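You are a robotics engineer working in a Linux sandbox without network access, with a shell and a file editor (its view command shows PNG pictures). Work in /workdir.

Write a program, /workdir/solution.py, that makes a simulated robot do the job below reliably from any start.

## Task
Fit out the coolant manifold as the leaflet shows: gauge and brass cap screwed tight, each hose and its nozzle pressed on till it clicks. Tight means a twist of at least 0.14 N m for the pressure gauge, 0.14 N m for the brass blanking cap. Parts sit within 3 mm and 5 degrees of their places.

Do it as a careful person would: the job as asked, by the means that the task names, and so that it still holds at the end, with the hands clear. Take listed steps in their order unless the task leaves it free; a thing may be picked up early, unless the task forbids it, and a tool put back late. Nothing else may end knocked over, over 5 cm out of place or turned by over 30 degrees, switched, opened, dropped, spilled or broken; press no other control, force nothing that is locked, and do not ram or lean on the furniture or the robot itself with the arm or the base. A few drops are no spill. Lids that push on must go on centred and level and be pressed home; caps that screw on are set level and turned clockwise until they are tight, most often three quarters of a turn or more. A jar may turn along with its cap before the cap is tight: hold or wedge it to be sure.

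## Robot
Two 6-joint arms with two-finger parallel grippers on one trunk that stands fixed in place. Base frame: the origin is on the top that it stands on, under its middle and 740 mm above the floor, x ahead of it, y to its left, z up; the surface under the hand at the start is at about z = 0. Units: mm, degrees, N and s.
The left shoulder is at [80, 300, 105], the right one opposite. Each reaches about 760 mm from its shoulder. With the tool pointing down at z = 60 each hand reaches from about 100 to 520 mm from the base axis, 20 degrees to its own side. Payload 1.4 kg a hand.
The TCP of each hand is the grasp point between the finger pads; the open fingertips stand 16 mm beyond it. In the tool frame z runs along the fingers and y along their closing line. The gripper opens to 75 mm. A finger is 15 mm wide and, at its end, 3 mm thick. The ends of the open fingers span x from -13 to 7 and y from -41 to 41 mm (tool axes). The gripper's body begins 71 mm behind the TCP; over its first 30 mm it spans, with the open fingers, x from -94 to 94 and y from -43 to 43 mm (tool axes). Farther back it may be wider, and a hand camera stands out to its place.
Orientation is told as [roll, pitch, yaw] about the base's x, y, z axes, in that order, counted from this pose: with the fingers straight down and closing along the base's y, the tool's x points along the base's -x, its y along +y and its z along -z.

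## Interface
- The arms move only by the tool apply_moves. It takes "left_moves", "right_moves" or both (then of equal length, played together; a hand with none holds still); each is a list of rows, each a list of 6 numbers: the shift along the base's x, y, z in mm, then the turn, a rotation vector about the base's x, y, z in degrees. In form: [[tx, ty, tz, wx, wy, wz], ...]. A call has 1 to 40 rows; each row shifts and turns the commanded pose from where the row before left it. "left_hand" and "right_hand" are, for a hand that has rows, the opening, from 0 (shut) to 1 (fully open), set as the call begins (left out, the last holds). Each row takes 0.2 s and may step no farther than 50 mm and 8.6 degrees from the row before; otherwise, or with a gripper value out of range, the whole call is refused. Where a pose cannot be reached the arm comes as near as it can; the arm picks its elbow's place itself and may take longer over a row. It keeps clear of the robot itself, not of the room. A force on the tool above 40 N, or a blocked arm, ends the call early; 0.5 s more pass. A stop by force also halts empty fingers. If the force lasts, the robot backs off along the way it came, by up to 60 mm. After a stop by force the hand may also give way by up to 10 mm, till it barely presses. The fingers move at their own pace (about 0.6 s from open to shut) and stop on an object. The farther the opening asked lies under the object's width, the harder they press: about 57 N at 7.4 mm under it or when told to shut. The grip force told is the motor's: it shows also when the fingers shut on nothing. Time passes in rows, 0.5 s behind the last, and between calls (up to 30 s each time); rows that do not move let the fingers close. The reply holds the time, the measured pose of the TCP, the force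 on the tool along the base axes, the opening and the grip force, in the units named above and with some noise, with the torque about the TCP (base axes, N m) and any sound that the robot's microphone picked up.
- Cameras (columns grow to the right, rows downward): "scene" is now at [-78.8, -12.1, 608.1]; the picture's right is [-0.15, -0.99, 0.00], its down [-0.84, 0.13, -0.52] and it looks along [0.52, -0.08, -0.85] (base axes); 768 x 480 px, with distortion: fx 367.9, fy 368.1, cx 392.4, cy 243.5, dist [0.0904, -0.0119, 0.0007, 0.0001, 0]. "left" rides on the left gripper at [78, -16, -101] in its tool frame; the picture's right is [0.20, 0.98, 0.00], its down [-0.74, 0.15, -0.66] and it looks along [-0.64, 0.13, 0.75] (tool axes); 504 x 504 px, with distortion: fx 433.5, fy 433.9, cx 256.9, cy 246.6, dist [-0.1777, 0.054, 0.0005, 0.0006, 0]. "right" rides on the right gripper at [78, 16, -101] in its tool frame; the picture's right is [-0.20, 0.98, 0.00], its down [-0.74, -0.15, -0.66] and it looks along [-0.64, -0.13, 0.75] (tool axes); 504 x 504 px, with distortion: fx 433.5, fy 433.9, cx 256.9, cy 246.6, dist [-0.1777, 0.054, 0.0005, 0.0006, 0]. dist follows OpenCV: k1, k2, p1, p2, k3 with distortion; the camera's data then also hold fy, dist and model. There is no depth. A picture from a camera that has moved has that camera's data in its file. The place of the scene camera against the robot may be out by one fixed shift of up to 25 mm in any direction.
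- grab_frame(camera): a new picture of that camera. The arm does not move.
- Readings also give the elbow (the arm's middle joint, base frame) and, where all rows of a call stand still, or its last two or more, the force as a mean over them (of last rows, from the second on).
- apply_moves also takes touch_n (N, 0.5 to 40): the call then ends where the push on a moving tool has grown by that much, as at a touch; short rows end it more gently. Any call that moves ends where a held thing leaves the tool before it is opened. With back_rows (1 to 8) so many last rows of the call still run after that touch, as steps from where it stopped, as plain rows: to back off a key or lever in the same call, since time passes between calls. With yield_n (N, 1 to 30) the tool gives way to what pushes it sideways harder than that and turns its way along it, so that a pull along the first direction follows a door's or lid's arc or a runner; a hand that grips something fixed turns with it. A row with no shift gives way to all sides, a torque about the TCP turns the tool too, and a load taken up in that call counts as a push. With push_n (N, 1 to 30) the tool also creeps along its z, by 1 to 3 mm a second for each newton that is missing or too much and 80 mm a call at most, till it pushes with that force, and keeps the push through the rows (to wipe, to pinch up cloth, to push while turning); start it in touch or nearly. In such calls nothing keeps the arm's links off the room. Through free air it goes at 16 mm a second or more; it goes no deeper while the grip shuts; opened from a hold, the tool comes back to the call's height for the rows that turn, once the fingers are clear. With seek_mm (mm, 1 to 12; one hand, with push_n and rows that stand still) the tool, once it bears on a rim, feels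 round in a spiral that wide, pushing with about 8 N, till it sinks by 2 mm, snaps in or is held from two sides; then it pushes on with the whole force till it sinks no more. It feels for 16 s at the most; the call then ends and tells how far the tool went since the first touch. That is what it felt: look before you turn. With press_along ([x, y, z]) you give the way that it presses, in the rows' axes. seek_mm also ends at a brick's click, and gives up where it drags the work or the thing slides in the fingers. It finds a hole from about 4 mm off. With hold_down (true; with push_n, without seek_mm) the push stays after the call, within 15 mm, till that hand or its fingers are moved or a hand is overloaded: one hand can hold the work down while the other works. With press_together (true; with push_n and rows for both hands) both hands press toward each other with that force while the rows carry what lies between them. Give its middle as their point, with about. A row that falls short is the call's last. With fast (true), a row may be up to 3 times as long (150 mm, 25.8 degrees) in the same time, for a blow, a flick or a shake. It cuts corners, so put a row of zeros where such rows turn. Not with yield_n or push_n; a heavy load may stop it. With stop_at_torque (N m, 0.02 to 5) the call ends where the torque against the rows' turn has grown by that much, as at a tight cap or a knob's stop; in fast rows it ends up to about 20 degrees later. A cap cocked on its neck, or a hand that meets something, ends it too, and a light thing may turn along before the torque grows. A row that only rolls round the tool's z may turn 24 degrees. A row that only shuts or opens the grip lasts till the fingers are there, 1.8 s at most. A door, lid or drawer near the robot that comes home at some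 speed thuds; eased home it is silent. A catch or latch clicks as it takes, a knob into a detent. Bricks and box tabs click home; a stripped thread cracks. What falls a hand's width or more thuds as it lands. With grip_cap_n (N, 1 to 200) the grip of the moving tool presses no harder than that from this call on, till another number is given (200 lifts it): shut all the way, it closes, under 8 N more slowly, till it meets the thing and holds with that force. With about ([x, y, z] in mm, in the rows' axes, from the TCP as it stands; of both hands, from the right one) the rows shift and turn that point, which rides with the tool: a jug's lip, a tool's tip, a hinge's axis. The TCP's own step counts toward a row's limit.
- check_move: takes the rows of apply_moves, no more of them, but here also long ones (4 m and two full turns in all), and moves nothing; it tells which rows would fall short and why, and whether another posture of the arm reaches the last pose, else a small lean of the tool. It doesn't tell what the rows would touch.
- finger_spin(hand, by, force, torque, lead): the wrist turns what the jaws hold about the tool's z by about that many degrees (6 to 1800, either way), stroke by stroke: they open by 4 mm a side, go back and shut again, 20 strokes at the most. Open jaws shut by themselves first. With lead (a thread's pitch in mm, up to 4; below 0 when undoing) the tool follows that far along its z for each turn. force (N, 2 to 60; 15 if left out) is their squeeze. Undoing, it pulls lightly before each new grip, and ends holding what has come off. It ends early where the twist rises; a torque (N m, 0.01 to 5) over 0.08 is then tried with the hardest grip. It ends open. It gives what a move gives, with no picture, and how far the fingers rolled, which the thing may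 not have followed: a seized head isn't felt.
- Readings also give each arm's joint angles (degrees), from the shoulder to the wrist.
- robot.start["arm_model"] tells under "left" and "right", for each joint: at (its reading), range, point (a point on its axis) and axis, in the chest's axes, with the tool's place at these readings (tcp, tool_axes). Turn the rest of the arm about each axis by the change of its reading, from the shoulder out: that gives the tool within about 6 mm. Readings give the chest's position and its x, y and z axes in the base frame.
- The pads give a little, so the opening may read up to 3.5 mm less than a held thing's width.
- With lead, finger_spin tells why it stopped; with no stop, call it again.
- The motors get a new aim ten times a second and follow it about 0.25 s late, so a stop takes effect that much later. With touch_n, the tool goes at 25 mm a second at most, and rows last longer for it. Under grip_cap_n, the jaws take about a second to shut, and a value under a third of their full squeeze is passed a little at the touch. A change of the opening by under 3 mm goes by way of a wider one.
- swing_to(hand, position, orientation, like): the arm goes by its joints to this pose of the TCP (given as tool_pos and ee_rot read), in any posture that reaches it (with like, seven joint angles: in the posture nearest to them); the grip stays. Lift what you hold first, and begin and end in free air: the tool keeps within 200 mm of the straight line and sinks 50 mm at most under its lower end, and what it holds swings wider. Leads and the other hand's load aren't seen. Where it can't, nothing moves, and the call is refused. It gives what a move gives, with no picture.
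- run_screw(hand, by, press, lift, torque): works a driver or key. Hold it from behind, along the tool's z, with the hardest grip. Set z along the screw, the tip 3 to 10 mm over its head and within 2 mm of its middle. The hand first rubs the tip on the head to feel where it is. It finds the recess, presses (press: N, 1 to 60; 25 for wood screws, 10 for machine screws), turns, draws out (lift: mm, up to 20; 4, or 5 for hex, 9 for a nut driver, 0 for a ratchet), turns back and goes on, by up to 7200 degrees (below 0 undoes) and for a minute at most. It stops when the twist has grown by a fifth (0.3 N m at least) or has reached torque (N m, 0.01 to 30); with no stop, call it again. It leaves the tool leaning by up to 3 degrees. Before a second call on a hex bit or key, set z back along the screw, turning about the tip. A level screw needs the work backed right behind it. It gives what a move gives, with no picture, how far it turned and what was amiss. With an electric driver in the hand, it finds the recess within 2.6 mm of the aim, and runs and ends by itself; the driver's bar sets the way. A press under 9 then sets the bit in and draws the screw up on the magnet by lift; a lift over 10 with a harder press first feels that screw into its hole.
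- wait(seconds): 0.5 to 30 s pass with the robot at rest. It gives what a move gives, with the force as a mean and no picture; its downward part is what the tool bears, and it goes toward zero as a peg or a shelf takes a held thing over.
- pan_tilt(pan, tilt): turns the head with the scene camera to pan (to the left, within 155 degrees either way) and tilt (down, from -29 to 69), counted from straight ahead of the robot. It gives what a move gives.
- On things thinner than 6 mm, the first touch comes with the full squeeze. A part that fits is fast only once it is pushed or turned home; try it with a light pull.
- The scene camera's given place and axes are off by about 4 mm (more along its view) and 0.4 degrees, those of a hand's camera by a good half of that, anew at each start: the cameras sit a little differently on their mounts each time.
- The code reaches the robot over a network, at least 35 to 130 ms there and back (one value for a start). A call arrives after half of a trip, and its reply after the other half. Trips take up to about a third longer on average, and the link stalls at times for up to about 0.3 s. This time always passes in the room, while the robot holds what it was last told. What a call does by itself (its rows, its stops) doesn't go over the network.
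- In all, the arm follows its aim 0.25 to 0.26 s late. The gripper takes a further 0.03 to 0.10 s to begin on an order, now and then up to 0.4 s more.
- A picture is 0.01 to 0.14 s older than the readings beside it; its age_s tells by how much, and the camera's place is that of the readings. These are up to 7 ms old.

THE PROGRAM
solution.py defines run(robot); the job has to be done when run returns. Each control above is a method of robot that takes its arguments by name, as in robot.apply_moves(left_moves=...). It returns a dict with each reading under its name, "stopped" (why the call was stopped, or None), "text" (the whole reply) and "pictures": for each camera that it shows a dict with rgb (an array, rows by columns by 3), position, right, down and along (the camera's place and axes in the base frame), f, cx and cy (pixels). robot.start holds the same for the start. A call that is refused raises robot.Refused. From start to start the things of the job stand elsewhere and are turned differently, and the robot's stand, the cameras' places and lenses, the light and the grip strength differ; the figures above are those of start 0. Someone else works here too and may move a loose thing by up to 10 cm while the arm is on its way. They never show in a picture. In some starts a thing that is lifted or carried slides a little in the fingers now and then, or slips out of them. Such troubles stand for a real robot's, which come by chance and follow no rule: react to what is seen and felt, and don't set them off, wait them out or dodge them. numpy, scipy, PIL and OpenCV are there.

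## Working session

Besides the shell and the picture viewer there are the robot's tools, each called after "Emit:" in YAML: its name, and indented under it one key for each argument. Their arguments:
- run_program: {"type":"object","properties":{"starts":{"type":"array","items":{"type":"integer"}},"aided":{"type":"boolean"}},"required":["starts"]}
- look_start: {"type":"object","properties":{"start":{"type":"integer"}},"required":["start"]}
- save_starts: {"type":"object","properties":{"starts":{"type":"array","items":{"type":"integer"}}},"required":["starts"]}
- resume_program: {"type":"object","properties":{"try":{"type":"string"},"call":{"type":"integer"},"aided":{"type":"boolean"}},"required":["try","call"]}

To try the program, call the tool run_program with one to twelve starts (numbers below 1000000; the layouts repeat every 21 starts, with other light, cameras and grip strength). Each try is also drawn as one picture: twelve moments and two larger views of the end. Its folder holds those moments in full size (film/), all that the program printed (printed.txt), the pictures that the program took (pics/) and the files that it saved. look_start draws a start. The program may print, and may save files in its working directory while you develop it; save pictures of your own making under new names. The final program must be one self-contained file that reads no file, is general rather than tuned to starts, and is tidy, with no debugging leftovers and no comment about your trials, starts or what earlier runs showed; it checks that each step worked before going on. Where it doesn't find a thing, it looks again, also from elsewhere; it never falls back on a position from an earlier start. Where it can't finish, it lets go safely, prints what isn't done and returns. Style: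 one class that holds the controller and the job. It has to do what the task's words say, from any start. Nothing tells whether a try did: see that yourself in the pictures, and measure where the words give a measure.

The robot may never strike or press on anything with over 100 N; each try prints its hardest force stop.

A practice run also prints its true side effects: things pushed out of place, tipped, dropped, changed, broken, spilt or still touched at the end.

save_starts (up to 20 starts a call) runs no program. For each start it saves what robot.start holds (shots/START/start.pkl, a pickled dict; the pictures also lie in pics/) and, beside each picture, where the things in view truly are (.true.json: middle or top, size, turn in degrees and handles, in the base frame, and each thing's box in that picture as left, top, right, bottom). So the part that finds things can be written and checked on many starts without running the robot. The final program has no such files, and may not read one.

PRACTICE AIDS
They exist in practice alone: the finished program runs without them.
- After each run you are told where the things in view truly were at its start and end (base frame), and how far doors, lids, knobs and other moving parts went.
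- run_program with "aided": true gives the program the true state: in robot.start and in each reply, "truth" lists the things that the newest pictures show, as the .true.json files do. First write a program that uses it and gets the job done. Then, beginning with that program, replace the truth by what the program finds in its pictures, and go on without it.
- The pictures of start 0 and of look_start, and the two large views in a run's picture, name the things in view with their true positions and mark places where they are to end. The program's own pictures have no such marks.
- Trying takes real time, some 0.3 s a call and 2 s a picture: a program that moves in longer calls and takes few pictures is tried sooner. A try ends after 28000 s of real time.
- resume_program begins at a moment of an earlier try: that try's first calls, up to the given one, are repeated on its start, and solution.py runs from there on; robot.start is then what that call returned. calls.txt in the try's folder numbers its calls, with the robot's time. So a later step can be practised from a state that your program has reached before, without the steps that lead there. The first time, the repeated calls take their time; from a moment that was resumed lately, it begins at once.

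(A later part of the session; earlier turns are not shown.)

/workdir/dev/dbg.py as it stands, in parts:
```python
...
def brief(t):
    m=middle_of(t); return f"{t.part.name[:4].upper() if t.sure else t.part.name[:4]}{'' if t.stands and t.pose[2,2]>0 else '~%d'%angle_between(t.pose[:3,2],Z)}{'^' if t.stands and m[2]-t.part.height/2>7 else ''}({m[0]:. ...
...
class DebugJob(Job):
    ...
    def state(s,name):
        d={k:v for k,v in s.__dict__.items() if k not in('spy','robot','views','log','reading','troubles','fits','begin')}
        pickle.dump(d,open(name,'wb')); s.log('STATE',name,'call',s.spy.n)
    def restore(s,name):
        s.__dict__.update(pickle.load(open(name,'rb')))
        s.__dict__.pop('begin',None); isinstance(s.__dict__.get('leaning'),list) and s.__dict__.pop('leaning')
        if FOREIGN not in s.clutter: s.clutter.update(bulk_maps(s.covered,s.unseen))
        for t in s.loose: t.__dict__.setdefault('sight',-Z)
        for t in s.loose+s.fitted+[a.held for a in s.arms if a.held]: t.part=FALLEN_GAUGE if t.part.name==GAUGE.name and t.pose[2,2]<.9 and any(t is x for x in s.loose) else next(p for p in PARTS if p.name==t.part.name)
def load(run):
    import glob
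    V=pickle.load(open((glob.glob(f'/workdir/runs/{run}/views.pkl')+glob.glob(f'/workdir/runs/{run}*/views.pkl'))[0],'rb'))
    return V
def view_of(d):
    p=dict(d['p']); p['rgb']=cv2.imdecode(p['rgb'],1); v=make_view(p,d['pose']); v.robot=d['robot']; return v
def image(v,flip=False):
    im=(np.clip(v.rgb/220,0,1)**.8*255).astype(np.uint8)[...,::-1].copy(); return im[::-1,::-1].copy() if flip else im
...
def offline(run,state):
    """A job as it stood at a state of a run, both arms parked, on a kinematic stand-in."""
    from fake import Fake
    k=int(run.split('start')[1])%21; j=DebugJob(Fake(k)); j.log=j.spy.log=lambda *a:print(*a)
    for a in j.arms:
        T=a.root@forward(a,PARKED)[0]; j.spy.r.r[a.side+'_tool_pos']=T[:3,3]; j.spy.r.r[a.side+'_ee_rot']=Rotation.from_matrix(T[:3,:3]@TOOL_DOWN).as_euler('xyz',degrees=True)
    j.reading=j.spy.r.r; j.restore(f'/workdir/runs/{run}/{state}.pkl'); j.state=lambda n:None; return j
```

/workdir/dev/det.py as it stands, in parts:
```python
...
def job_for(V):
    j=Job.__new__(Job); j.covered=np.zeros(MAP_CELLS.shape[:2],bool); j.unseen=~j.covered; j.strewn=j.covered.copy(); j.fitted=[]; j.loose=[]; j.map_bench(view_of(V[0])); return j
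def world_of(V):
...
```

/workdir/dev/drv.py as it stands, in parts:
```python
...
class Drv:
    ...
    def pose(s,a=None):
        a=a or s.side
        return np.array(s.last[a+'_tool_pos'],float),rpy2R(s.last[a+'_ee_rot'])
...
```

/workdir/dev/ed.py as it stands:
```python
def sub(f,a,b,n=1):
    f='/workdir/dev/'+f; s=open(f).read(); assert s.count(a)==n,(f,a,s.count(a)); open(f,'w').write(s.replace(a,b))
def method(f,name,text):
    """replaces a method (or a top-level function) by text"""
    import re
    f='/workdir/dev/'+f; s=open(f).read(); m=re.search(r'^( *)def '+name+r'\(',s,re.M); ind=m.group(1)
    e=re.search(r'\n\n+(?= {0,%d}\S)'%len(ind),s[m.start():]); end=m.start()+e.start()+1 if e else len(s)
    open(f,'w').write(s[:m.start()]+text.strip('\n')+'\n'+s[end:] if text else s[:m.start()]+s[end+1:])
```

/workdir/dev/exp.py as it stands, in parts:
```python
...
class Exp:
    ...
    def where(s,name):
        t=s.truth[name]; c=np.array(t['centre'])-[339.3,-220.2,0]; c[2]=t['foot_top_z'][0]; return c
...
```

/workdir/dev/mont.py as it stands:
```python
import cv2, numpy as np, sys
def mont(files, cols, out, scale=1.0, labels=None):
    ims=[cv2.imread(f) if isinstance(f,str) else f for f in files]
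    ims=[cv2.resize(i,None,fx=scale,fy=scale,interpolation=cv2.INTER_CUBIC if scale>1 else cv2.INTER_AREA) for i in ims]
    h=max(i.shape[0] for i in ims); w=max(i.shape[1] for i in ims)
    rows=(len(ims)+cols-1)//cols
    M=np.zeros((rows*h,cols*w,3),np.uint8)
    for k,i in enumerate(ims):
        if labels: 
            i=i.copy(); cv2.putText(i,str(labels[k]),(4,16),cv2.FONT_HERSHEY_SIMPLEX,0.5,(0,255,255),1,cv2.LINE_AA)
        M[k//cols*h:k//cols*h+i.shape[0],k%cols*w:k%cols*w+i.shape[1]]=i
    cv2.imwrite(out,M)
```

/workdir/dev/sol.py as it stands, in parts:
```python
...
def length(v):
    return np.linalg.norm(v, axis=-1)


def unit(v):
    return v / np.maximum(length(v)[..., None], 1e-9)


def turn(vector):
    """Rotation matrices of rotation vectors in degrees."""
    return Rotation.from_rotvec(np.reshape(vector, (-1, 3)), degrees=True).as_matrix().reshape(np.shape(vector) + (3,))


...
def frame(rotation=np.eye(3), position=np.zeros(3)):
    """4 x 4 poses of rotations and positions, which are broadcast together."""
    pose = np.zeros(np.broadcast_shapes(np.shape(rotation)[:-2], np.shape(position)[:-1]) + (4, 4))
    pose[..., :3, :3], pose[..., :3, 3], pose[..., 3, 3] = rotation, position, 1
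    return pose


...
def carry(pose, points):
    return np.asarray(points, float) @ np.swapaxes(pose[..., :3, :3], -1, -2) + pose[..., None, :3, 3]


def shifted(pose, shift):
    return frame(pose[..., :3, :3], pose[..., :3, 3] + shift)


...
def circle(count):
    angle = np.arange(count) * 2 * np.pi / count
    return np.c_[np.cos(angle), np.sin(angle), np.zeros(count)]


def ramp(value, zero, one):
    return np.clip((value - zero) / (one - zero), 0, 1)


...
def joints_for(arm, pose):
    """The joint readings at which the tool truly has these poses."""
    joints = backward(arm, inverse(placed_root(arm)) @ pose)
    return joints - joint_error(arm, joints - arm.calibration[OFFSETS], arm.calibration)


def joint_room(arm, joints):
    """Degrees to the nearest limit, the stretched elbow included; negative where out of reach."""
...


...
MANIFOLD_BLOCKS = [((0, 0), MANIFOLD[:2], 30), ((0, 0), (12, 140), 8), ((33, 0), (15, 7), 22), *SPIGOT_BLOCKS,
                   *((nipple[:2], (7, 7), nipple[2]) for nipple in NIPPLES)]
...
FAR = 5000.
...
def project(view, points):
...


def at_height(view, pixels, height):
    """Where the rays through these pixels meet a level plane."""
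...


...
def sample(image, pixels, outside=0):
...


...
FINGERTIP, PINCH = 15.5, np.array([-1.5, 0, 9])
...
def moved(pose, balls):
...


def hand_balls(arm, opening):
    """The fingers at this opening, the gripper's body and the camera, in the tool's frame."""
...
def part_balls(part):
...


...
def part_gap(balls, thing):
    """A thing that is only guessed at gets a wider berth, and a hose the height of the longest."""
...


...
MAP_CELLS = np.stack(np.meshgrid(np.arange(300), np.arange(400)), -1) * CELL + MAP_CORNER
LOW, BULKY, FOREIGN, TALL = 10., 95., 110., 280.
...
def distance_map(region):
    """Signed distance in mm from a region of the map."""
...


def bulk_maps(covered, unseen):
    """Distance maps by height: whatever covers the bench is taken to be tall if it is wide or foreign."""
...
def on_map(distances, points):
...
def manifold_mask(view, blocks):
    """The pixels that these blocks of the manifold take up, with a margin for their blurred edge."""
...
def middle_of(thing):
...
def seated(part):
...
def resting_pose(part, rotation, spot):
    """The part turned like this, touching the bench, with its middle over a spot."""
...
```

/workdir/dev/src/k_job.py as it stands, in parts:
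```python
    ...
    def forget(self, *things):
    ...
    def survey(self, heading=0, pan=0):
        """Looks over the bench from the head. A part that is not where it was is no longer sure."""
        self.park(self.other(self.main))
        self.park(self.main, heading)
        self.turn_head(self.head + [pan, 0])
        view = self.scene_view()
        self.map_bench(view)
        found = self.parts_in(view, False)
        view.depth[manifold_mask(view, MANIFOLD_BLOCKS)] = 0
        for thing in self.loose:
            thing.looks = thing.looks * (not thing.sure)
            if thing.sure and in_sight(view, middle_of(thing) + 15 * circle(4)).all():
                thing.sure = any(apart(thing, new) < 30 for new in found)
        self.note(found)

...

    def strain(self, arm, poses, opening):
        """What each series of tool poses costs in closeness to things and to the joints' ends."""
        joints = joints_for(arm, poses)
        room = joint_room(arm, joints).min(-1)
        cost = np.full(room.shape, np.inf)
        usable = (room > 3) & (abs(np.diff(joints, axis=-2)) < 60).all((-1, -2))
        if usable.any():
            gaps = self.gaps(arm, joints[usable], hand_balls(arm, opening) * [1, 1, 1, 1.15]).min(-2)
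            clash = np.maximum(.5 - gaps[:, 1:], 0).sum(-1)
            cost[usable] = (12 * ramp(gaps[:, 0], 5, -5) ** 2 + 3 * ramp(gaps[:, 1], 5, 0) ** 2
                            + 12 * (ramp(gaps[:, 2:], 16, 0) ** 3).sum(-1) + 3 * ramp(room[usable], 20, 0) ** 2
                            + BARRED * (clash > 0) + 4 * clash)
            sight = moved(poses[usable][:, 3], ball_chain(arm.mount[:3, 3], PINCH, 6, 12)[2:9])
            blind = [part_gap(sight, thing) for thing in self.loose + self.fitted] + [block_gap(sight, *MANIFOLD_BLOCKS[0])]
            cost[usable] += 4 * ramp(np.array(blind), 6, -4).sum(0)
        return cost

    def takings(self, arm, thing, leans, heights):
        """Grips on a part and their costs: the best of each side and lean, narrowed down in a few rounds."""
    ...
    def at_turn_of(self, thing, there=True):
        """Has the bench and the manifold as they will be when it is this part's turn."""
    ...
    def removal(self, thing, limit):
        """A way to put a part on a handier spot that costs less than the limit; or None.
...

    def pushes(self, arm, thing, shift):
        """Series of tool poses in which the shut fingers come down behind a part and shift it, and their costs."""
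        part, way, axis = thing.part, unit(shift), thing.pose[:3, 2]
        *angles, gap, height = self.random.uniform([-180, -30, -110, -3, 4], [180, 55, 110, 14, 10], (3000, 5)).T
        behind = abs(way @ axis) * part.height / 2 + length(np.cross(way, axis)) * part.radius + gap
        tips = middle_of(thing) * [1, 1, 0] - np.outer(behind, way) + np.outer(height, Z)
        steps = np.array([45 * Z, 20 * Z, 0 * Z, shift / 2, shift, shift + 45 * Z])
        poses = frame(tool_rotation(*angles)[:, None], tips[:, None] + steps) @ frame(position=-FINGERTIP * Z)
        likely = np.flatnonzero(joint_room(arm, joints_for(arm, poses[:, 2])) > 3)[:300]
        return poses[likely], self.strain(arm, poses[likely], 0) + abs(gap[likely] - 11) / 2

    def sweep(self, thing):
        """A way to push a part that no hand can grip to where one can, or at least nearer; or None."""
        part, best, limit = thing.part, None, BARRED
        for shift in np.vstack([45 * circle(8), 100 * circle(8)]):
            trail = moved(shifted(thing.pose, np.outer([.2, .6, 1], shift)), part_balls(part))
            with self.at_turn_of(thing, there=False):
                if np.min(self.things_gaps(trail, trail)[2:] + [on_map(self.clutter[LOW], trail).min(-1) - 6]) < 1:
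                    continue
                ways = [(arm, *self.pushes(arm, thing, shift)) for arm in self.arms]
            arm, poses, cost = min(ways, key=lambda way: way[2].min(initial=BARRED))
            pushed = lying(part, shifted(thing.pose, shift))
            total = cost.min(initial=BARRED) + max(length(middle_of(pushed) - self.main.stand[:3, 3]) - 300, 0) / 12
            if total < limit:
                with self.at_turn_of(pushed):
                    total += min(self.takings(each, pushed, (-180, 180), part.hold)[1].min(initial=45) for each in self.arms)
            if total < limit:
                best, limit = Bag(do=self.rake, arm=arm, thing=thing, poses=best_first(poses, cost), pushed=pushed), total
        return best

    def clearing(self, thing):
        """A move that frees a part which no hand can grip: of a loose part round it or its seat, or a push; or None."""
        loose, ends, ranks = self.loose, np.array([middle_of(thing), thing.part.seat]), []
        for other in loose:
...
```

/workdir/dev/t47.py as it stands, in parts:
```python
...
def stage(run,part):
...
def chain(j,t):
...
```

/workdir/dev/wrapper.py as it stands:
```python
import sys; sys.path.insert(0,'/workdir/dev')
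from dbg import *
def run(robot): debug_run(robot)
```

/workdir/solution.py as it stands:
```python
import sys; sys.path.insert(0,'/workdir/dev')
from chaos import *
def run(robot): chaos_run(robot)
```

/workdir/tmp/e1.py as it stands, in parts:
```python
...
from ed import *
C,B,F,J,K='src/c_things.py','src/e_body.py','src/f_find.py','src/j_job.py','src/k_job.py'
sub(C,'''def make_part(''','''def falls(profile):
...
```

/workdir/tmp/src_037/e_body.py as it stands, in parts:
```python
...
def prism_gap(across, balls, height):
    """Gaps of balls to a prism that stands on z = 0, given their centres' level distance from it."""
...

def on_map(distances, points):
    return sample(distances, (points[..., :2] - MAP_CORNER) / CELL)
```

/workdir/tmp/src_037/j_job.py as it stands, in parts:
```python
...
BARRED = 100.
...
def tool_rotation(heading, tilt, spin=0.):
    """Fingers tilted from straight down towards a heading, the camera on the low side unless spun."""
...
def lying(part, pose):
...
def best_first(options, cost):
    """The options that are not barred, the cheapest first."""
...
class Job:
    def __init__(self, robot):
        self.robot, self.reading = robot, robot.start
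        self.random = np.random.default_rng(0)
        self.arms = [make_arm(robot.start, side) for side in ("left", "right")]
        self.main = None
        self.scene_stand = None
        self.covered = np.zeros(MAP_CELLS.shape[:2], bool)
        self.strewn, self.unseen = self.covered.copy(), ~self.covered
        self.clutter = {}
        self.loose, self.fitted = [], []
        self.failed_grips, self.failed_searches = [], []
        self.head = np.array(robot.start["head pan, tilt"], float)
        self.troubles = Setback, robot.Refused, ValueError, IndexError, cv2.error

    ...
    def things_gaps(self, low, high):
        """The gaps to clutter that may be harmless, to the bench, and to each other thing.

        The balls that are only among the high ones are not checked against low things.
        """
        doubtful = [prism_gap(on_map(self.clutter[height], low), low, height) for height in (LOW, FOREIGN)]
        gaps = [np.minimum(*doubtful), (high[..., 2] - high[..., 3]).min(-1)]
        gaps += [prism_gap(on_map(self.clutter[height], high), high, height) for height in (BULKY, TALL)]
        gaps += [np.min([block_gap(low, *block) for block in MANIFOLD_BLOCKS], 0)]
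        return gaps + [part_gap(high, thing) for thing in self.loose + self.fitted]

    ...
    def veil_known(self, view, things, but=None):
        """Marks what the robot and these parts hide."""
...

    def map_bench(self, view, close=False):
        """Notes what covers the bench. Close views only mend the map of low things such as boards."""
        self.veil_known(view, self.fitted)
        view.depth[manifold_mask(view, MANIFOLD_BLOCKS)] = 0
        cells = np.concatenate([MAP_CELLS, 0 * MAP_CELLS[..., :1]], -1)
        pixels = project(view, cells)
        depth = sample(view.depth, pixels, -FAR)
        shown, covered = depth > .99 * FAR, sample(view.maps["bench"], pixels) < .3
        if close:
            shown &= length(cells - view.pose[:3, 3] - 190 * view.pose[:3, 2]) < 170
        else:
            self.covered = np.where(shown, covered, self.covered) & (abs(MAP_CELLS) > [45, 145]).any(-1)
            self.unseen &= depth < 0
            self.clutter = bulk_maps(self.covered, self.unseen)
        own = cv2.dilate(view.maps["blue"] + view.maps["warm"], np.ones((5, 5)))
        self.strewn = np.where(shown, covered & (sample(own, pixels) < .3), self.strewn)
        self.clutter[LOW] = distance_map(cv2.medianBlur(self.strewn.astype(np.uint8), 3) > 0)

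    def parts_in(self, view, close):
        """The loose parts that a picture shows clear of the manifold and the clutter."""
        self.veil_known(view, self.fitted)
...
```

View /workdir/tmp/m.png

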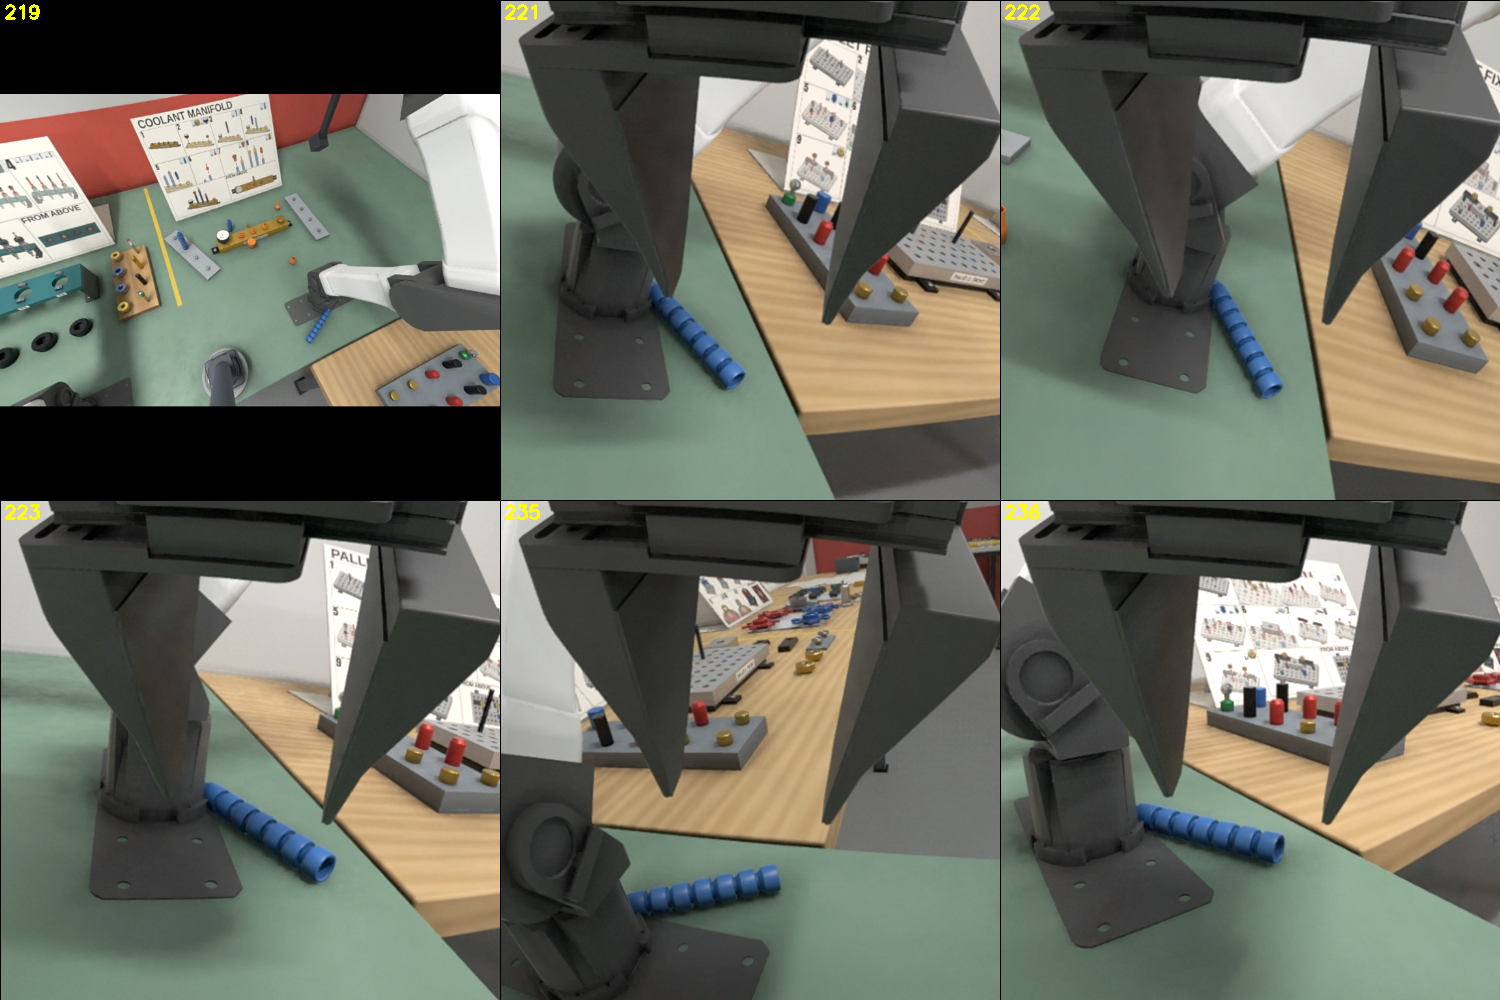

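```bash
cd /workdir/dev; python3 - <<'E'
from ed import *
sub('src/j_job.py','''        self.strewn, self.unseen = self.covered.copy(), ~self.covered
''','''        self.strewn, self.bare, self.unseen = self.covered.copy(), self.covered.copy(), ~self.covered
''')
method('src/j_job.py','map_bench','''
    def map_bench(self, view, close=False):
        """Notes what covers the bench, but for the job's parts. Close views only mend the map of low things."""
        self.veil_known(view, self.fitted)
        view.depth[manifold_mask(view, MANIFOLD_BLOCKS)] = 0
        cells = np.concatenate([MAP_CELLS, 0 * MAP_CELLS[..., :1]], -1)
        pixels = project(view, cells)
        depth = sample(view.depth, pixels, -FAR)
        shown, covered = depth > .99 * FAR, sample(view.maps["bench"], pixels) < .3
        own = sample(cv2.dilate(view.maps["blue"] + view.maps["warm"], np.ones((5, 5))), pixels) > .3
        if close:
            shown &= length(cells - view.pose[:3, 3] - 190 * view.pose[:3, 2]) < 170
        else:
            self.bare |= shown & ~covered | (abs(MAP_CELLS) < [45, 145]).all(-1)
            self.covered = np.where(shown, covered, self.covered) & ~(self.bare & own) & (abs(MAP_CELLS) > [45, 145]).any(-1)
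            self.unseen &= depth < 0
            self.clutter = bulk_maps(self.covered, self.unseen)
        self.strewn = np.where(shown, covered & ~own, self.strewn)
        self.clutter[LOW] = distance_map(cv2.medianBlur(self.strewn.astype(np.uint8), 3) > 0)
''')
sub('src/j_job.py','''            self.bare |= shown & ~covered | (abs(MAP_CELLS) < [45, 145]).all(-1)
            self.covered = np.where(shown, covered, self.covered) & ~(self.bare & own) & (abs(MAP_CELLS) > [45, 145]).any(-1)
''','''            self.bare |= shown & ~covered
            self.covered = np.where(shown, covered & ~(self.bare & own), self.covered) & (abs(MAP_CELLS) > [45, 145]).any(-1)
''')
sub('src/k_job.py','''    def strain(self, arm, poses, opening):
        """What each series of tool poses costs in closeness to things and to the joints' ends."""
        joints = joints_for(arm, poses)
''','''    def strain(self, arm, poses, opening, tips=True):
        """What each series of tool poses costs in closeness to things and to the joints' ends."""
        joints, hand = joints_for(arm, poses), hand_balls(arm, opening) * [1, 1, 1, 1.15]
''')
sub('src/k_job.py','''hand_balls(arm, opening) * [1, 1, 1, 1.15]).min(-2)''','''hand[tips | (hand[:, 2] < -15)]).min(-2)''')
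method('src/k_job.py','pushes','''
    def pushes(self, arm, thing, shift):
        """Series of tool poses in which the shut fingers come down behind a part and shift it, and their costs.

        Where there is no room behind it, the fingertips feel their way onto its far shoulder.
        """
        part, way, axis = thing.part, unit(shift), thing.pose[:3, 2]
        *angles, gap, height = self.random.uniform([-180, -30, -110, -3, 4], [180, 55, 110, 14, 10], (3000, 5)).T
        behind = abs(way @ axis) * part.height / 2 + length(np.cross(way, axis)) * part.radius + gap
        tips = middle_of(thing) * [1, 1, 0] - np.outer(behind, way) + np.outer(height, Z)
        steps = np.array([45 * Z, 20 * Z, 0 * Z, shift / 2, shift, shift + 45 * Z])
        poses = frame(tool_rotation(*angles)[:, None], tips[:, None] + steps) @ frame(position=-FINGERTIP * Z)
        likely = np.flatnonzero(joint_room(arm, joints_for(arm, poses[:, 2])) > 3)[:300]
        poses, gap = poses[likely], gap[likely]
        feeling = self.strain(arm, poses, 0, tips=False) + 4 * abs(gap) + 30 * (poses[:, 2, :3, 2] @ way).clip(max=0) ** 2 + 25
        return poses, np.minimum(self.strain(arm, poses, 0) + abs(gap - 11) / 2, feeling)
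''')
method('src/k_job.py','sweep','''
    def sweep(self, thing):
        """A way to push a part that no hand can grip to where one can, or at least nearer; or None."""
        part, best, limit = thing.part, None, 1.5 * BARRED
        for shift in np.vstack([45 * circle(8), 100 * circle(8)]):
            trail = moved(shifted(thing.pose, np.outer([0, .2, .6, 1], shift)), part_balls(part))
            with self.at_turn_of(thing, there=False):
                gaps = np.array(self.things_gaps(trail, trail)[2:] + [on_map(self.clutter[LOW], trail).min(-1) - 6])
                if (gaps < np.minimum(gaps[:, :1] - 1, 1)).any():
                    continue
                ways = [(arm, *self.pushes(arm, thing, shift)) for arm in self.arms]
            arm, poses, cost = min(ways, key=lambda way: way[2].min(initial=BARRED))
            pushed = lying(part, shifted(thing.pose, shift))
            far = length(middle_of(pushed) - self.main.stand[:3, 3])
            total = cost.min(initial=BARRED) + max(far - 300, 0) / 12 + 30 * ramp(gaps[:, -1].min(), 30, 0)
            if total < limit and (cost < BARRED).any():
                with self.at_turn_of(pushed):
                    total += min(self.takings(each, pushed, (-180, 180), part.hold)[1].min(initial=45) for each in self.arms)
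                if total < limit:
                    best, limit = Bag(do=self.rake, arm=arm, thing=thing, poses=best_first(poses, cost), pushed=pushed), total
        return best
''')
sub('det.py','j.strewn=j.covered.copy();','j.strewn=j.covered.copy(); j.bare=j.covered.copy();')
E
sh build.sh; for r in 037_start46 037_start53 037_start42; do grep -A3 "sweep.*none" ../runs/$r/log.txt | grep -E "sweep|STATE" | head -2; done
cat > t55.py <<'E'
from det import *
for r,st,name in [x.split(':') for x in sys.argv[1:]]:
    j=offline(r,st); V=load(r); m=job_for(V); n=int(st[2:])
    for d in V:
        if d['kind']=='scene' and d['n']<=n: m.map_bench(view_of(d))
    j.clutter.update({h:m.clutter[h] for h in (BULKY,TALL,FOREIGN)})
    t=next(t for t in j.loose if t.sure and t.part.name.startswith(name))
    print('##',r,brief(t),'axis',t.pose[:3,2],'room',[on_map(j.clutter[h],middle_of(t)[None])[0] for h in (LOW,BULKY,TALL)])
    j.removal(t,BARRED); mv=j.sweep(t)
    if mv:
        for P in mv.poses[:3]: print('  tip',carry(P[2],[FINGERTIP*Z])[0]-middle_of(t)*[1,1,0],'z',P[2,:3,2]*10,'y',P[2,:3,1]*10)
        j.forget(t); j.loose.append(mv.pushed); j.removal(mv.pushed,BARRED)
E
```

```text
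REMOVAL sweep LONG~90(154,104|1.6) none 1.0s
STATE st412.pkl call 412
REMOVAL sweep LONG~90(152,84|1.8) none 0.0s
STATE st477.pkl call 477
REMOVAL sweep SHOW~82(-49,310|1.7) none 1.0s
STATE st1333.pkl call 1333
```

```bash
cd /workdir/dev; time python3 t55.py 037_start46:st412:long 037_start53:st477:long 037_start42:st1333:shower | grep -v "spot"
```

```text
## 037_start46 LONG~90(154,104|1.6) axis [ 0.4  0.9 -0. ] room [np.float32(32.25), np.float32(28.25), np.float32(28.25)]
REMOVAL LONG~90(154,104|1.6) none 14.4s
REMOVAL sweep LONG~90(154,104|1.6) left 25 to [153.7 203.7   8.2] 8.4s
  tip [  0.  -61.1   8.1] z [ 2.6 -6.4 -7.3] y [ 7.9 -2.9  5.4]
  tip [  0.  -62.9   8.9] z [ 5.5 -3.7 -7.5] y [7.8 5.5 3.1]
  tip [  0.  -59.8   9.4] z [ 4.8 -5.6 -6.7] y [8.6 1.7 4.7]
REMOVAL LONG~90(154,204|1.5) right 3 lean 100 h 42 to [ -70.9 -307.     0. ] cost 28 detour 18 16.2s
## 037_start53 LONG~90(152,84|1.8) axis [ 0.2 -1.  -0. ] room [np.float32(34.2688), np.float32(18.375), np.float32(18.375)]
REMOVAL LONG~90(152,84|1.8) none 16.5s
REMOVAL sweep LONG~90(152,84|1.8) left 4 to [151.6 129.5   8.6] 5.8s
  tip [  0.  -66.1   8.3] z [ 5.6  2.7 -7.8] y [-8.   4.1 -4.4]
  tip [  0.  -67.6   9.3] z [ 4.8  3.  -8.3] y [-8.7  0.8 -4.8]
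  tip [  0.  -63.2   5.9] z [ 5.1  4.6 -7.2] y [-8.6  2.8 -4.3]
REMOVAL LONG~90(152,129|1.5) none 15.3s
## 037_start42 SHOW~82(-49,310|1.7) axis [0.8 0.5 0.1] room [np.float32(91.48412), np.float32(19.875), np.float32(250.1294)]
REMOVAL SHOW~82(-49,310|1.7) none 34.6s
REMOVAL sweep SHOW~82(-49,310|1.7) right 77 to [-149.4  310.1   10. ] 14.9s
  tip [31.4  0.   9.6] z [ 4.6  5.7 -6.8] y [3.4 5.9 7.3]
  tip [30.4  0.   9.1] z [ 1.6  4.5 -8.8] y [4.7 7.5 4.6]
  tip [33.1  0.   6.8] z [ 0.   4.4 -9. ] y [3.8 8.3 4.1]
REMOVAL SHOW~82(-149,310|1.5) right 4 lean 114 h 25 to [-152.  181.    0.] cost 26 detour 17 42.0s
real	2m52.331s
user	2m51.234s
sys	0m1.241s
```

```bash
cd /workdir/dev; cat > t56.py <<'E'
from det import *
import glob
from scipy.optimize import least_squares
ims=[]
for f in sorted(glob.glob('/workdir/runs/03[147]*/views.pkl'))[:24]:
    r=f.split('/')[-2]; V=load(r); v=view_of(V[0]); j=job_for(V)
    lab,n=ndimage.label(cv2.morphologyEx((v.maps['white']>.5).astype(np.uint8),cv2.MORPH_CLOSE,np.ones((5,5))))
    p=project(v,np.array([[230.,y,0] for y in range(-100,101,10)])).round().astype(int); l=np.bincount(lab[p[:,1].clip(0,479),p[:,0]],minlength=2)[1:].argmax()+1
    c=max(cv2.findContours((lab==l).astype(np.uint8),cv2.RETR_EXTERNAL,cv2.CHAIN_APPROX_NONE)[0],key=len); q=cv2.approxPolyDP(cv2.convexHull(c),8,True)[:,0].astype(float)
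    im=image(v); cv2.polylines(im,[q.astype(int)],True,(0,0,255),1); ims.append(cv2.resize(im,None,fx=.45,fy=.45,interpolation=3))
    if len(q)!=4: print(r,len(q)); continue
    P=at_height(v,q,0); o=np.argsort(P[:,0]); a,b=sorted(o[:2],key=lambda i:P[i,1]); c_,d=sorted(o[2:],key=lambda i:P[i,1])
    e=unit(P[b]-P[a]); back=np.cross(e,Z)
    s=least_squares(lambda x:(project(v,P[[a,b]]+x[0]*back+x[1]*Z)-q[[c_,d]]).ravel(),[100,150])
    print(r,P[a][:2],P[b][:2],'back,up',s.x,'lean %.0f'%np.degrees(np.arctan2(s.x[1],s.x[0])),'res %.1f'%abs(s.fun).max())
while len(ims)%4: ims.append(0*ims[0])
cv2.imwrite('/workdir/tmp/m.png',np.vstack([np.hstack(ims[i:i+4]) for i in range(0,len(ims),4)][:4]))
E
python3 t56.py; python3 -c "
import pickle,glob
V=pickle.load(open('/workdir/runs/037_start45/views.pkl','rb'))
for n,t in V[-1]['alltruth'].items():
    if 'leaf' in n or 'card' in n or 'sheet' in n: print(t)
print(list(V[-1]['alltruth']))" | cut -c1-1500
```

```text
031_start0 [ 184.5 -208.5] [174.8 215.6] back,up [150.8 230.1] lean 57 res 11.7
031_start19 [ 191.6 -294.1] [174.5 128.8] back,up [154.5 256.6] lean 59 res 1.3
034_start21 [ 187.1 -208.5] [174.2 216.3] back,up [156.7 255.1] lean 58 res 1.3
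034_start23 [ 186.6 -206.5] [189.8 220.8] back,up [150.8 257.4] lean 60 res 1.3
034_start24 [ 175.8 -234.5] [164.3 187.3] back,up [148.1 262. ] lean 61 res 1.7
034_start27 [ 174.3 -249.6] [187.2 175.7] back,up [155.5 250.8] lean 58 res 3.3
034_start28 5
034_start29 5
034_start30 [ 195.4 -259.8] [186.3 164.2] back,up [108.1 136.6] lean 52 res 25.3
034_start31 [ 192.  -162.7] [137.1 256. ] back,up [151.4 259.1] lean 60 res 1.5
034_start38 6
037_start42 [ 185.6 -207.9] [173.4 216.6] back,up [149.2 255. ] lean 60 res 4.7
037_start43 [ 172.9 -239. ] [147.2 182.3] back,up [148.4 257.6] lean 60 res 4.5
037_start45 [ 175.5 -237.1] [159.3 182.8] back,up [150.4 258.8] lean 60 res 0.3
037_start46 [ 163.4 -245.4] [194.6 178. ] back,up [157.8 255.5] lean 58 res 1.3
037_start51 [ 193.  -258.8] [185.6 162.4] back,up [153.1 257.9] lean 59 res 1.2
037_start53 6
037_start55 5
037_start57 5
{'name': 'coolant manifold leaflet', 'centre': [599.0, -241.0, 133.0], 'size': [420.0, 193.0, 265.0], 'yaw': -88.0, 'tilt': 0, 'foot_top_z': [0.0, 265.0]}
{'name': 'tool holder leaflet', 'centre': [589.0, 400.0, 133.0], 'size': [420.0, 193.0, 265.0], 'yaw': -90.0, 'tilt': 0, 'foot_top_z': [0.0, 265.0]}
['pressure gauge', 'brass blanking cap', 'long coolant hose', 'medium coolant hose', 'short coolant hose', 'needle nozzle', 'shower nozzle', 'wide nozzle', 'yellow collet', 'blue collet', 'knurled collet nut', 'nozzle peg board', 'ball stylus', 'spot drill', 'collet block', 'coolant manifold leaflet', 'hose peg board', 'edge finder', 'engraving point', 'tool holder leaflet']
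```

View /workdir/tmp/m.png

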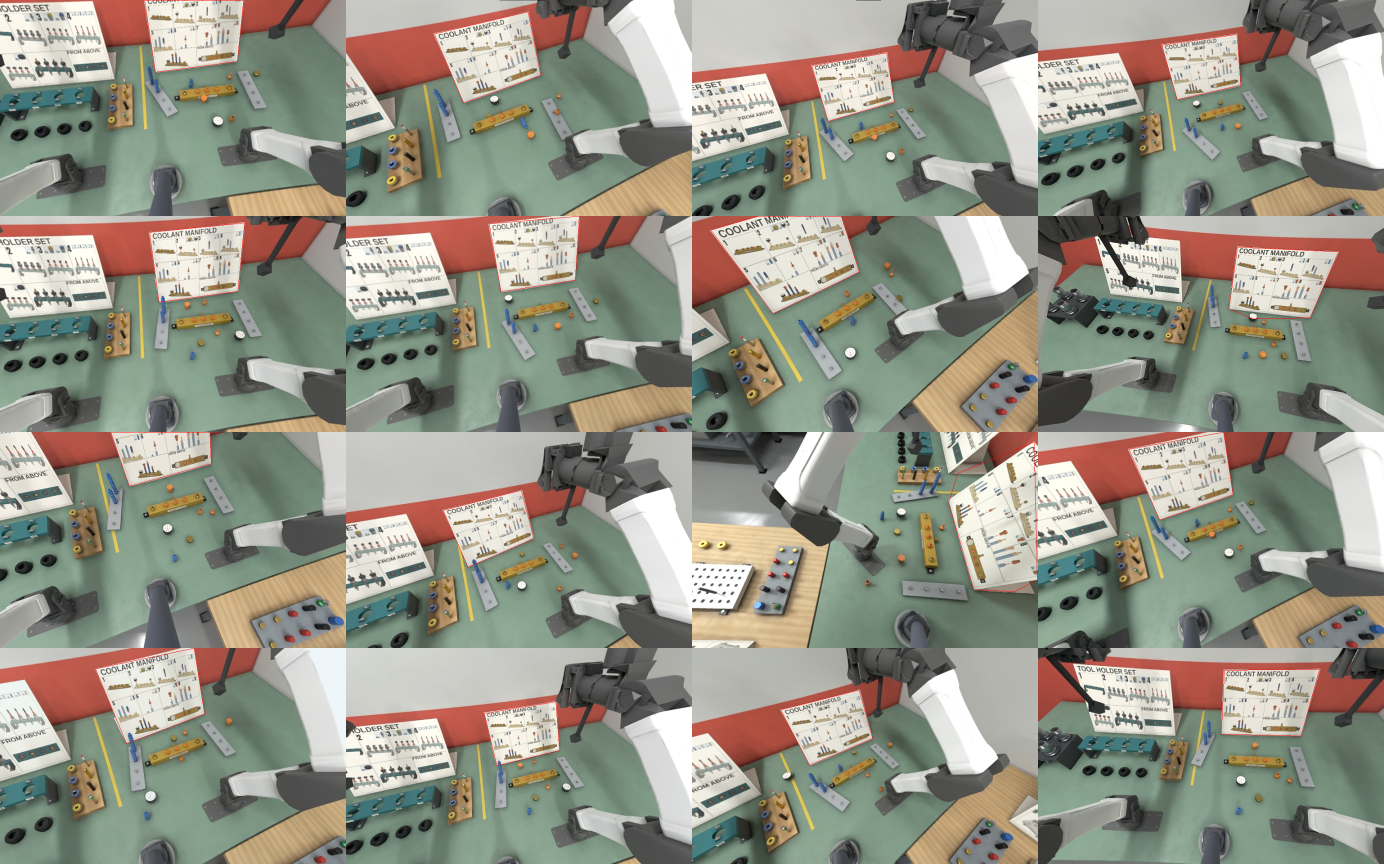

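```bash
cd /workdir/dev; python3 - <<'E'
from ed import *
sub('src/j_job.py','''        self.covered = np.zeros(MAP_CELLS.shape[:2], bool)
        self.strewn, self.bare, self.unseen = self.covered.copy(), self.covered.copy(), ~self.covered
        self.clutter = {}
''','''        self.covered, self.strewn, self.bare, self.paper, self.seen = np.zeros((5, *MAP_CELLS.shape[:2]), bool)
        self.clutter, self.slant = {}, None
''')
sub('src/j_job.py','''            self.unseen &= depth < 0
            self.clutter = bulk_maps(self.covered, self.unseen)
''','''            self.paper |= shown & (sample(view.maps["white"], pixels) > .4)
            self.seen |= depth >= 0
            self.clutter = bulk_maps(self.covered, ~self.seen)
            self.slant = slant_map(self.clutter[BULKY], self.paper)
''')
sub('src/j_job.py','''        gaps += [prism_gap(on_map(self.clutter[height], high), high, height) for height in (BULKY, TALL)]
''','''        feet = high[..., :2] - (high[..., 2].clip(0, 240) * on_map(self.slant, high))[..., None] * [1, 0]
        gaps += [prism_gap(on_map(self.clutter[height], feet), high, height) for height in (BULKY, TALL)]
''')
sub('src/e_body.py','''def on_map(''','''def slant_map(bulky, paper):
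    """How far the leaflet behind the manifold leans back for each mm of height; 0 where it is not in the way."""
    behind = MAP_CELLS[..., 0] > 0
    front = np.cumsum((bulky < 0) & behind, 1)
    rows = ndimage.median_filter((paper & (front > 0) & (front < 25)).sum(1), 15) > 10
    return (ndimage.uniform_filter1d(.5 * ndimage.minimum_filter1d(rows, 13), 9)[:, None] * behind).astype(np.float32)


def on_map(''')
sub('det.py','j.covered=np.zeros(MAP_CELLS.shape[:2],bool); j.unseen=~j.covered; j.strewn=j.covered.copy(); j.bare=j.covered.copy();','j.covered,j.strewn,j.bare,j.paper,j.seen=np.zeros((5,*MAP_CELLS.shape[:2]),bool);')
sub('dbg.py','''        if FOREIGN not in s.clutter: s.clutter.update(bulk_maps(s.covered,s.unseen))
''','')
sub('dbg.py',"j.state=lambda n:None; return j","""j.state=lambda n:None
    if j.slant is None:
        from det import job_for
        V=load(run); m=job_for(V)
        for d in V:
            if d['kind']=='scene' and d['n']<=int(state[2:]): m.map_bench(view_of(d))
        j.clutter.update({h:m.clutter[h] for h in (BULKY,TALL,FOREIGN)}); j.slant=m.slant
    return j""")
E
sh build.sh; cat > t57.py <<'E'
from det import *
import glob
ims=[]
for f in sorted(glob.glob('/workdir/runs/03[147]*/views.pkl'))[:24]:
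    r=f.split('/')[-2]; V=load(r); v=view_of(V[0]); j=job_for(V)
    cells=np.concatenate([MAP_CELLS,0*MAP_CELLS[...,:1]],-1); im=sample(image(v).astype(np.float32),project(v,cells)).astype(np.uint8)
    edge=abs(j.clutter[BULKY])<3; im[edge]=0,0,255; im[edge&(j.slant>0)]=0,255,255; im[edge&(j.slant>.49)]=255,0,0
    ims.append(cv2.resize(im[90:330,150:290].transpose(1,0,2)[::-1,::-1],None,fx=1.2,fy=1.2))
while len(ims)%5: ims.append(0*ims[0])
cv2.imwrite('/workdir/tmp/m.png',np.vstack([np.hstack(ims[i:i+5]) for i in range(0,len(ims),5)]))
E
python3 t57.py; sed -i '/m=job_for(V); n=int/,/j.clutter.update/c\    j=offline(r,st)' t55.py;  python3 t55.py 037_start46:st412:long 037_start53:st477:long | grep -v "spot"
```

```text
## 037_start46 LONG~90(154,104|1.6) axis [ 0.4  0.9 -0. ] room [np.float32(32.25), np.float32(28.25), np.float32(28.25)]
REMOVAL LONG~90(154,104|1.6) right 6 lean 103 h 33 to [ -64.6 -311.3    0. ] cost 27 detour 18 15.7s
REMOVAL sweep LONG~90(154,104|1.6) right 50 to [153.7 203.7   8.2] 9.6s
  tip [  0.  -61.3   8.7] z [ 2.9  0.4 -9.6] y [8.8 3.7 2.9]
  tip [  0.  -60.8   8. ] z [ 4.4  1.6 -8.8] y [-8.7 -1.7 -4.6]
  tip [  0.  -62.8   8.3] z [ 3.5  5.6 -7.5] y [-9.1  3.8 -1.4]
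REMOVAL LONG~90(154,204|1.5) right 3 lean 105 h 33 to [ -65.2 -306.7    0. ] cost 27 detour 18 15.8s
## 037_start53 LONG~90(152,84|1.8) axis [ 0.2 -1.  -0. ] room [np.float32(34.2688), np.float32(18.375), np.float32(18.375)]
REMOVAL LONG~90(152,84|1.8) left 16 lean -97 h 29 to [-123.8  182.9    0. ] cost 29 detour 18 18.7s
REMOVAL sweep LONG~90(152,84|1.8) left 82 to [151.6 129.5   8.6] 9.2s
  tip [  0.  -64.9   7.9] z [ 1.1 -0.4 -9.9] y [-9.9  0.4 -1.1]
  tip [  0.  -64.9   6.3] z [ 4.2  0.8 -9.1] y [-9.  -0.7 -4.2]
  tip [  0.  -63.7  10. ] z [ 4.2 -0.9 -9. ] y [-8.5  3.  -4.3]
REMOVAL LONG~90(152,129|1.5) left 16 lean -88 h 28 to [-121.4  186.5    0. ] cost 28 detour 18 18.4s
```

View /workdir/tmp/m.png

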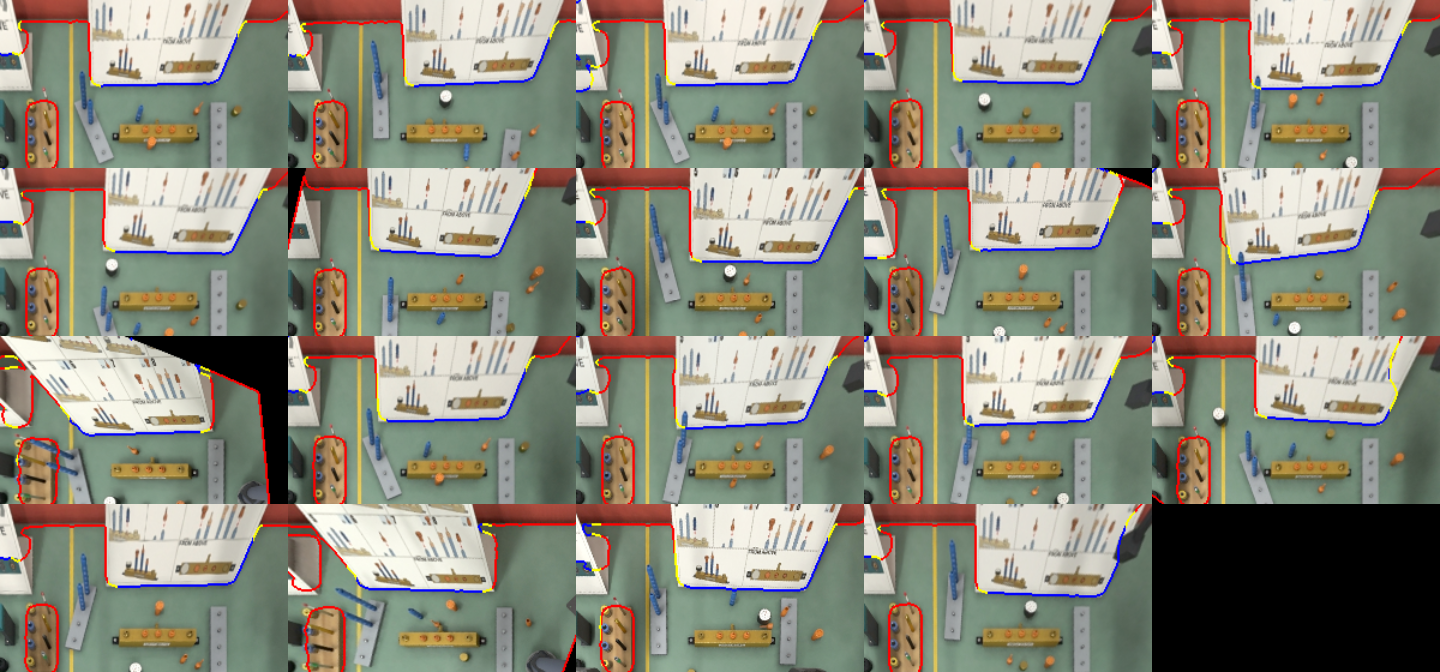

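```bash
cd /workdir/dev; cat t47.py; ls ../runs/037_start45/st*.pkl | head -20 | xargs -n1 basename | tr '\n' ' '
```

```text
"""synthetic drops: plans the chain of moves offline"""
from dbg import *
import glob
def stage(run,part):
    L=open(f'/workdir/runs/{run}/log.txt').read().split('\n')
    i=[i for i,l in enumerate(L) if l=='==== LOCATE '+part.name][-1]; return L[i+1].split()[1][:-4]
def drop(j,part,r):
    j.loose=[t for t in j.loose if t.part.name!=part.name and t.sure]
    while 1:
        c=np.r_[r.normal(0,80),r.normal(part.seat[1]*.5,130),0]; tilts=[t for t in np.flatnonzero(np.bincount(part.falls_to)>25) if t]
        t=lying(FALLEN_GAUGE if part is GAUGE else part,resting_pose(part,turn(r.uniform(0,360)*Z)@turn(r.choice(tilts)*Y),c)); b=moved(t.pose,part_balls(part))
        t.stands=t.pose[2,2]<-.99
        if min([block_gap(b,*k) for k in MANIFOLD_BLOCKS]+[part_gap(b,o) for o in j.loose])>0 and min(on_map(j.clutter[h],b[None]).min() for h in (LOW,TALL))>8 and on_map(j.clutter[BULKY],b[None]).min()>-5 and length((b[:,:3]-j.main.stand[:3,3])[:,:2]).min()>80: break
    j.loose.append(t); return t
def chain(j,t):
    out=[]; part=t.part
    for left in range(4,-1,-1):
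        g,c=j.direct(t); m=j.removal(t,c-8) if c>15 and left else None
        if not m and len(g): return out+['direct %.0f %s'%(c,gr(g[0])[5:])],True
        m=m or j.clearing(t)
        if m and hasattr(m,'pushed'):
            out.append('%s rake %s'%(m.arm.side[0],(m.pushed.pose-t.pose)[:2,3].round())); t.pose=m.pushed.pose; continue
        if not m: return out+['STUCK'],False
        j.forget(m.thing); p=m.thing.part; pose=best_first(*j.restings(m.arm,p,m.grips[0],m.berth))[0]; rest=p.falls_to[int(angle_between(pose[:3,2],Z))]
        h=unit(pose[:3,2]*[1,1,0]); new=lying(p,resting_pose(p,swing(X,h)@turn(rest*Y),m.berth.spot)) if rest else standing(GAUGE if p is FALLEN_GAUGE else p,m.berth.spot)
        j.loose.append(new); out.append('%s%s %s>%d(%.0f)'%(m.arm.side[0],'' if m.thing is t else p.name[:4],gr(m.grips[0]).split()[1],rest,m.cost))
        if m.thing is t: t=new
    return out+['OUT'],False
if __name__=='__main__':
  for seed in eval(sys.argv[1]):
    r=np.random.default_rng(seed); run='034_start%d'%r.choice([21,23,24,25,26,27,28,29,30,31,38]); part=PARTS[seed%8]
    j=offline(run,stage(run,part)); j.log=lambda *a:0; t=drop(j,part,r); s=brief(t); t0=time.time(); ax=t.pose[:2,2]
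    print(seed,run[9:],s[:-5]+')','%d'%np.degrees(np.arctan2(ax[1],ax[0])),*chain(j,t)[0],'%.0fs'%(time.time()-t0),flush=True)
st1020.pkl st1056.pkl st1089.pkl st21.pkl st224.pkl st226.pkl st389.pkl st391.pkl st53.pkl st55.pkl st562.pkl st564.pkl st647.pkl st656.pkl st662.pkl st668.pkl st677.pkl st701.pkl st703.pkl st734.pkl 
```

```bash
cd /workdir/dev; cat > t58.py <<'E'
"""synthetic drops against the leaflet"""
from t47 import *
for seed in eval(sys.argv[1]):
    r=np.random.default_rng(seed); run='034_start%d'%r.choice([21,23,24,27,28,29,30,31,38]); part=PARTS[seed%8]
    j=offline(run,stage(run,part)); j.log=lambda *a:0; j.loose=[t for t in j.loose if t.part.name!=part.name and t.sure]
    for _ in range(20000):
        c=np.r_[r.uniform(120,200),r.uniform(-150,150),0]; tilts=[t for t in np.flatnonzero(np.bincount(part.falls_to)>25) if t and t<170]
        t=lying(FALLEN_GAUGE if part is GAUGE else part,resting_pose(part,turn(r.uniform(0,360)*Z)@turn(r.choice(tilts)*Y),c)); b=moved(t.pose,part_balls(part))
        room=on_map(j.clutter[TALL],b[None])[0]
        if min(part_gap(b,o) for o in j.loose+[seated(CAP)])>0 and 1<room.min()<5 and (seed%16<8 or room.max()<2*part.radius) and on_map(j.slant,b[None]).min()>.4: break
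    j.loose.append(t); s=brief(t); t0=time.time(); ax=t.pose[:2,2]
    print(seed,run[9:],s[:-5]+')','%d'%np.degrees(np.arctan2(ax[1],ax[0])),*chain(j,t)[0],'%.0fs'%(time.time()-t0),flush=True)
E
export OMP_NUM_THREADS=1; (timeout 560 python3 t58.py "range(0,8)" > /tmp/a.txt 2>&1 & timeout 560 python3 t58.py "range(8,16)" > /tmp/b.txt 2>&1; wait); cat /tmp/a.txt /tmp/b.txt | cut -c1-200
```

```text
0 31 PRES~89(149,21) 115 r -45>0(27) direct 1 0 h 26 5s
1 28 BRAS~89(162,-12) 22 r 114>90(71) r -46>0(9) direct 1 0 h 11 28s
2 31 LONG~89(148,51) -96 r 61>0(16) direct 1 24 h 47 9s
3 31 MEDI~89(143,45) -109 r 55>0(9) direct 3 6 h 32 11s
4 30 SHOR~89(165,78) -15 r 114>90(33) r 56>0(6) direct 1 34 h 32 30s
5 30 NEED~103(172,-80) 156 r rake [-32. -32.] r -83>103(42) r 69>0(20) direct 3 22 h 12 95s
6 28 SHOW~78(156,12) -10 r 108>78(57) r 44>0(4) direct 2 16 h 28 48s
7 38 WIDE~99(130,-110) 47 l rake [-32.  32.] l 121>99(36) l 66>0(17) direct 4 45 h 13 76s
8 30 PRES~89(168,44) -31 r 111>90(66) r 52>0(11) direct 1 0 h 26 24s
9 27 BRAS~89(168,-70) 60 r rake [-71. -71.] r 66>0(21) direct 1 0 h 11 39s
10 30 LONG~89(183,-145) 88 r rake [-32.  32.] r -74>0(15) direct 1 33 h 55 84s
11 23 MEDI~89(174,-122) -89 r rake [-45.   0.] r 64>0(11) direct 3 54 h 40 41s
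12 29 SHOR~89(135,-148) 72 r rake [-32.  32.] r 95>90(28) r 59>0(9) direct 1 34 h 32 97s
13 38 NEED~103(129,-24) 92 l rake [-71. -71.] l -99>103(40) l 70>0(19) direct 3 26 h 12 71s
14 23 SHOW~78(180,143) -86 l rake [-71. -71.] r 44>0(5) direct 3 18 h 26 56s
15 38 WIDE~99(127,37) 125 l rake [-32. -32.] l 91>99(37) l 66>0(14) direct 4 43 h 12 74s
```

```bash
cd /workdir; cp dev/wrapper.py solution.py
```

```text
(no output)
```

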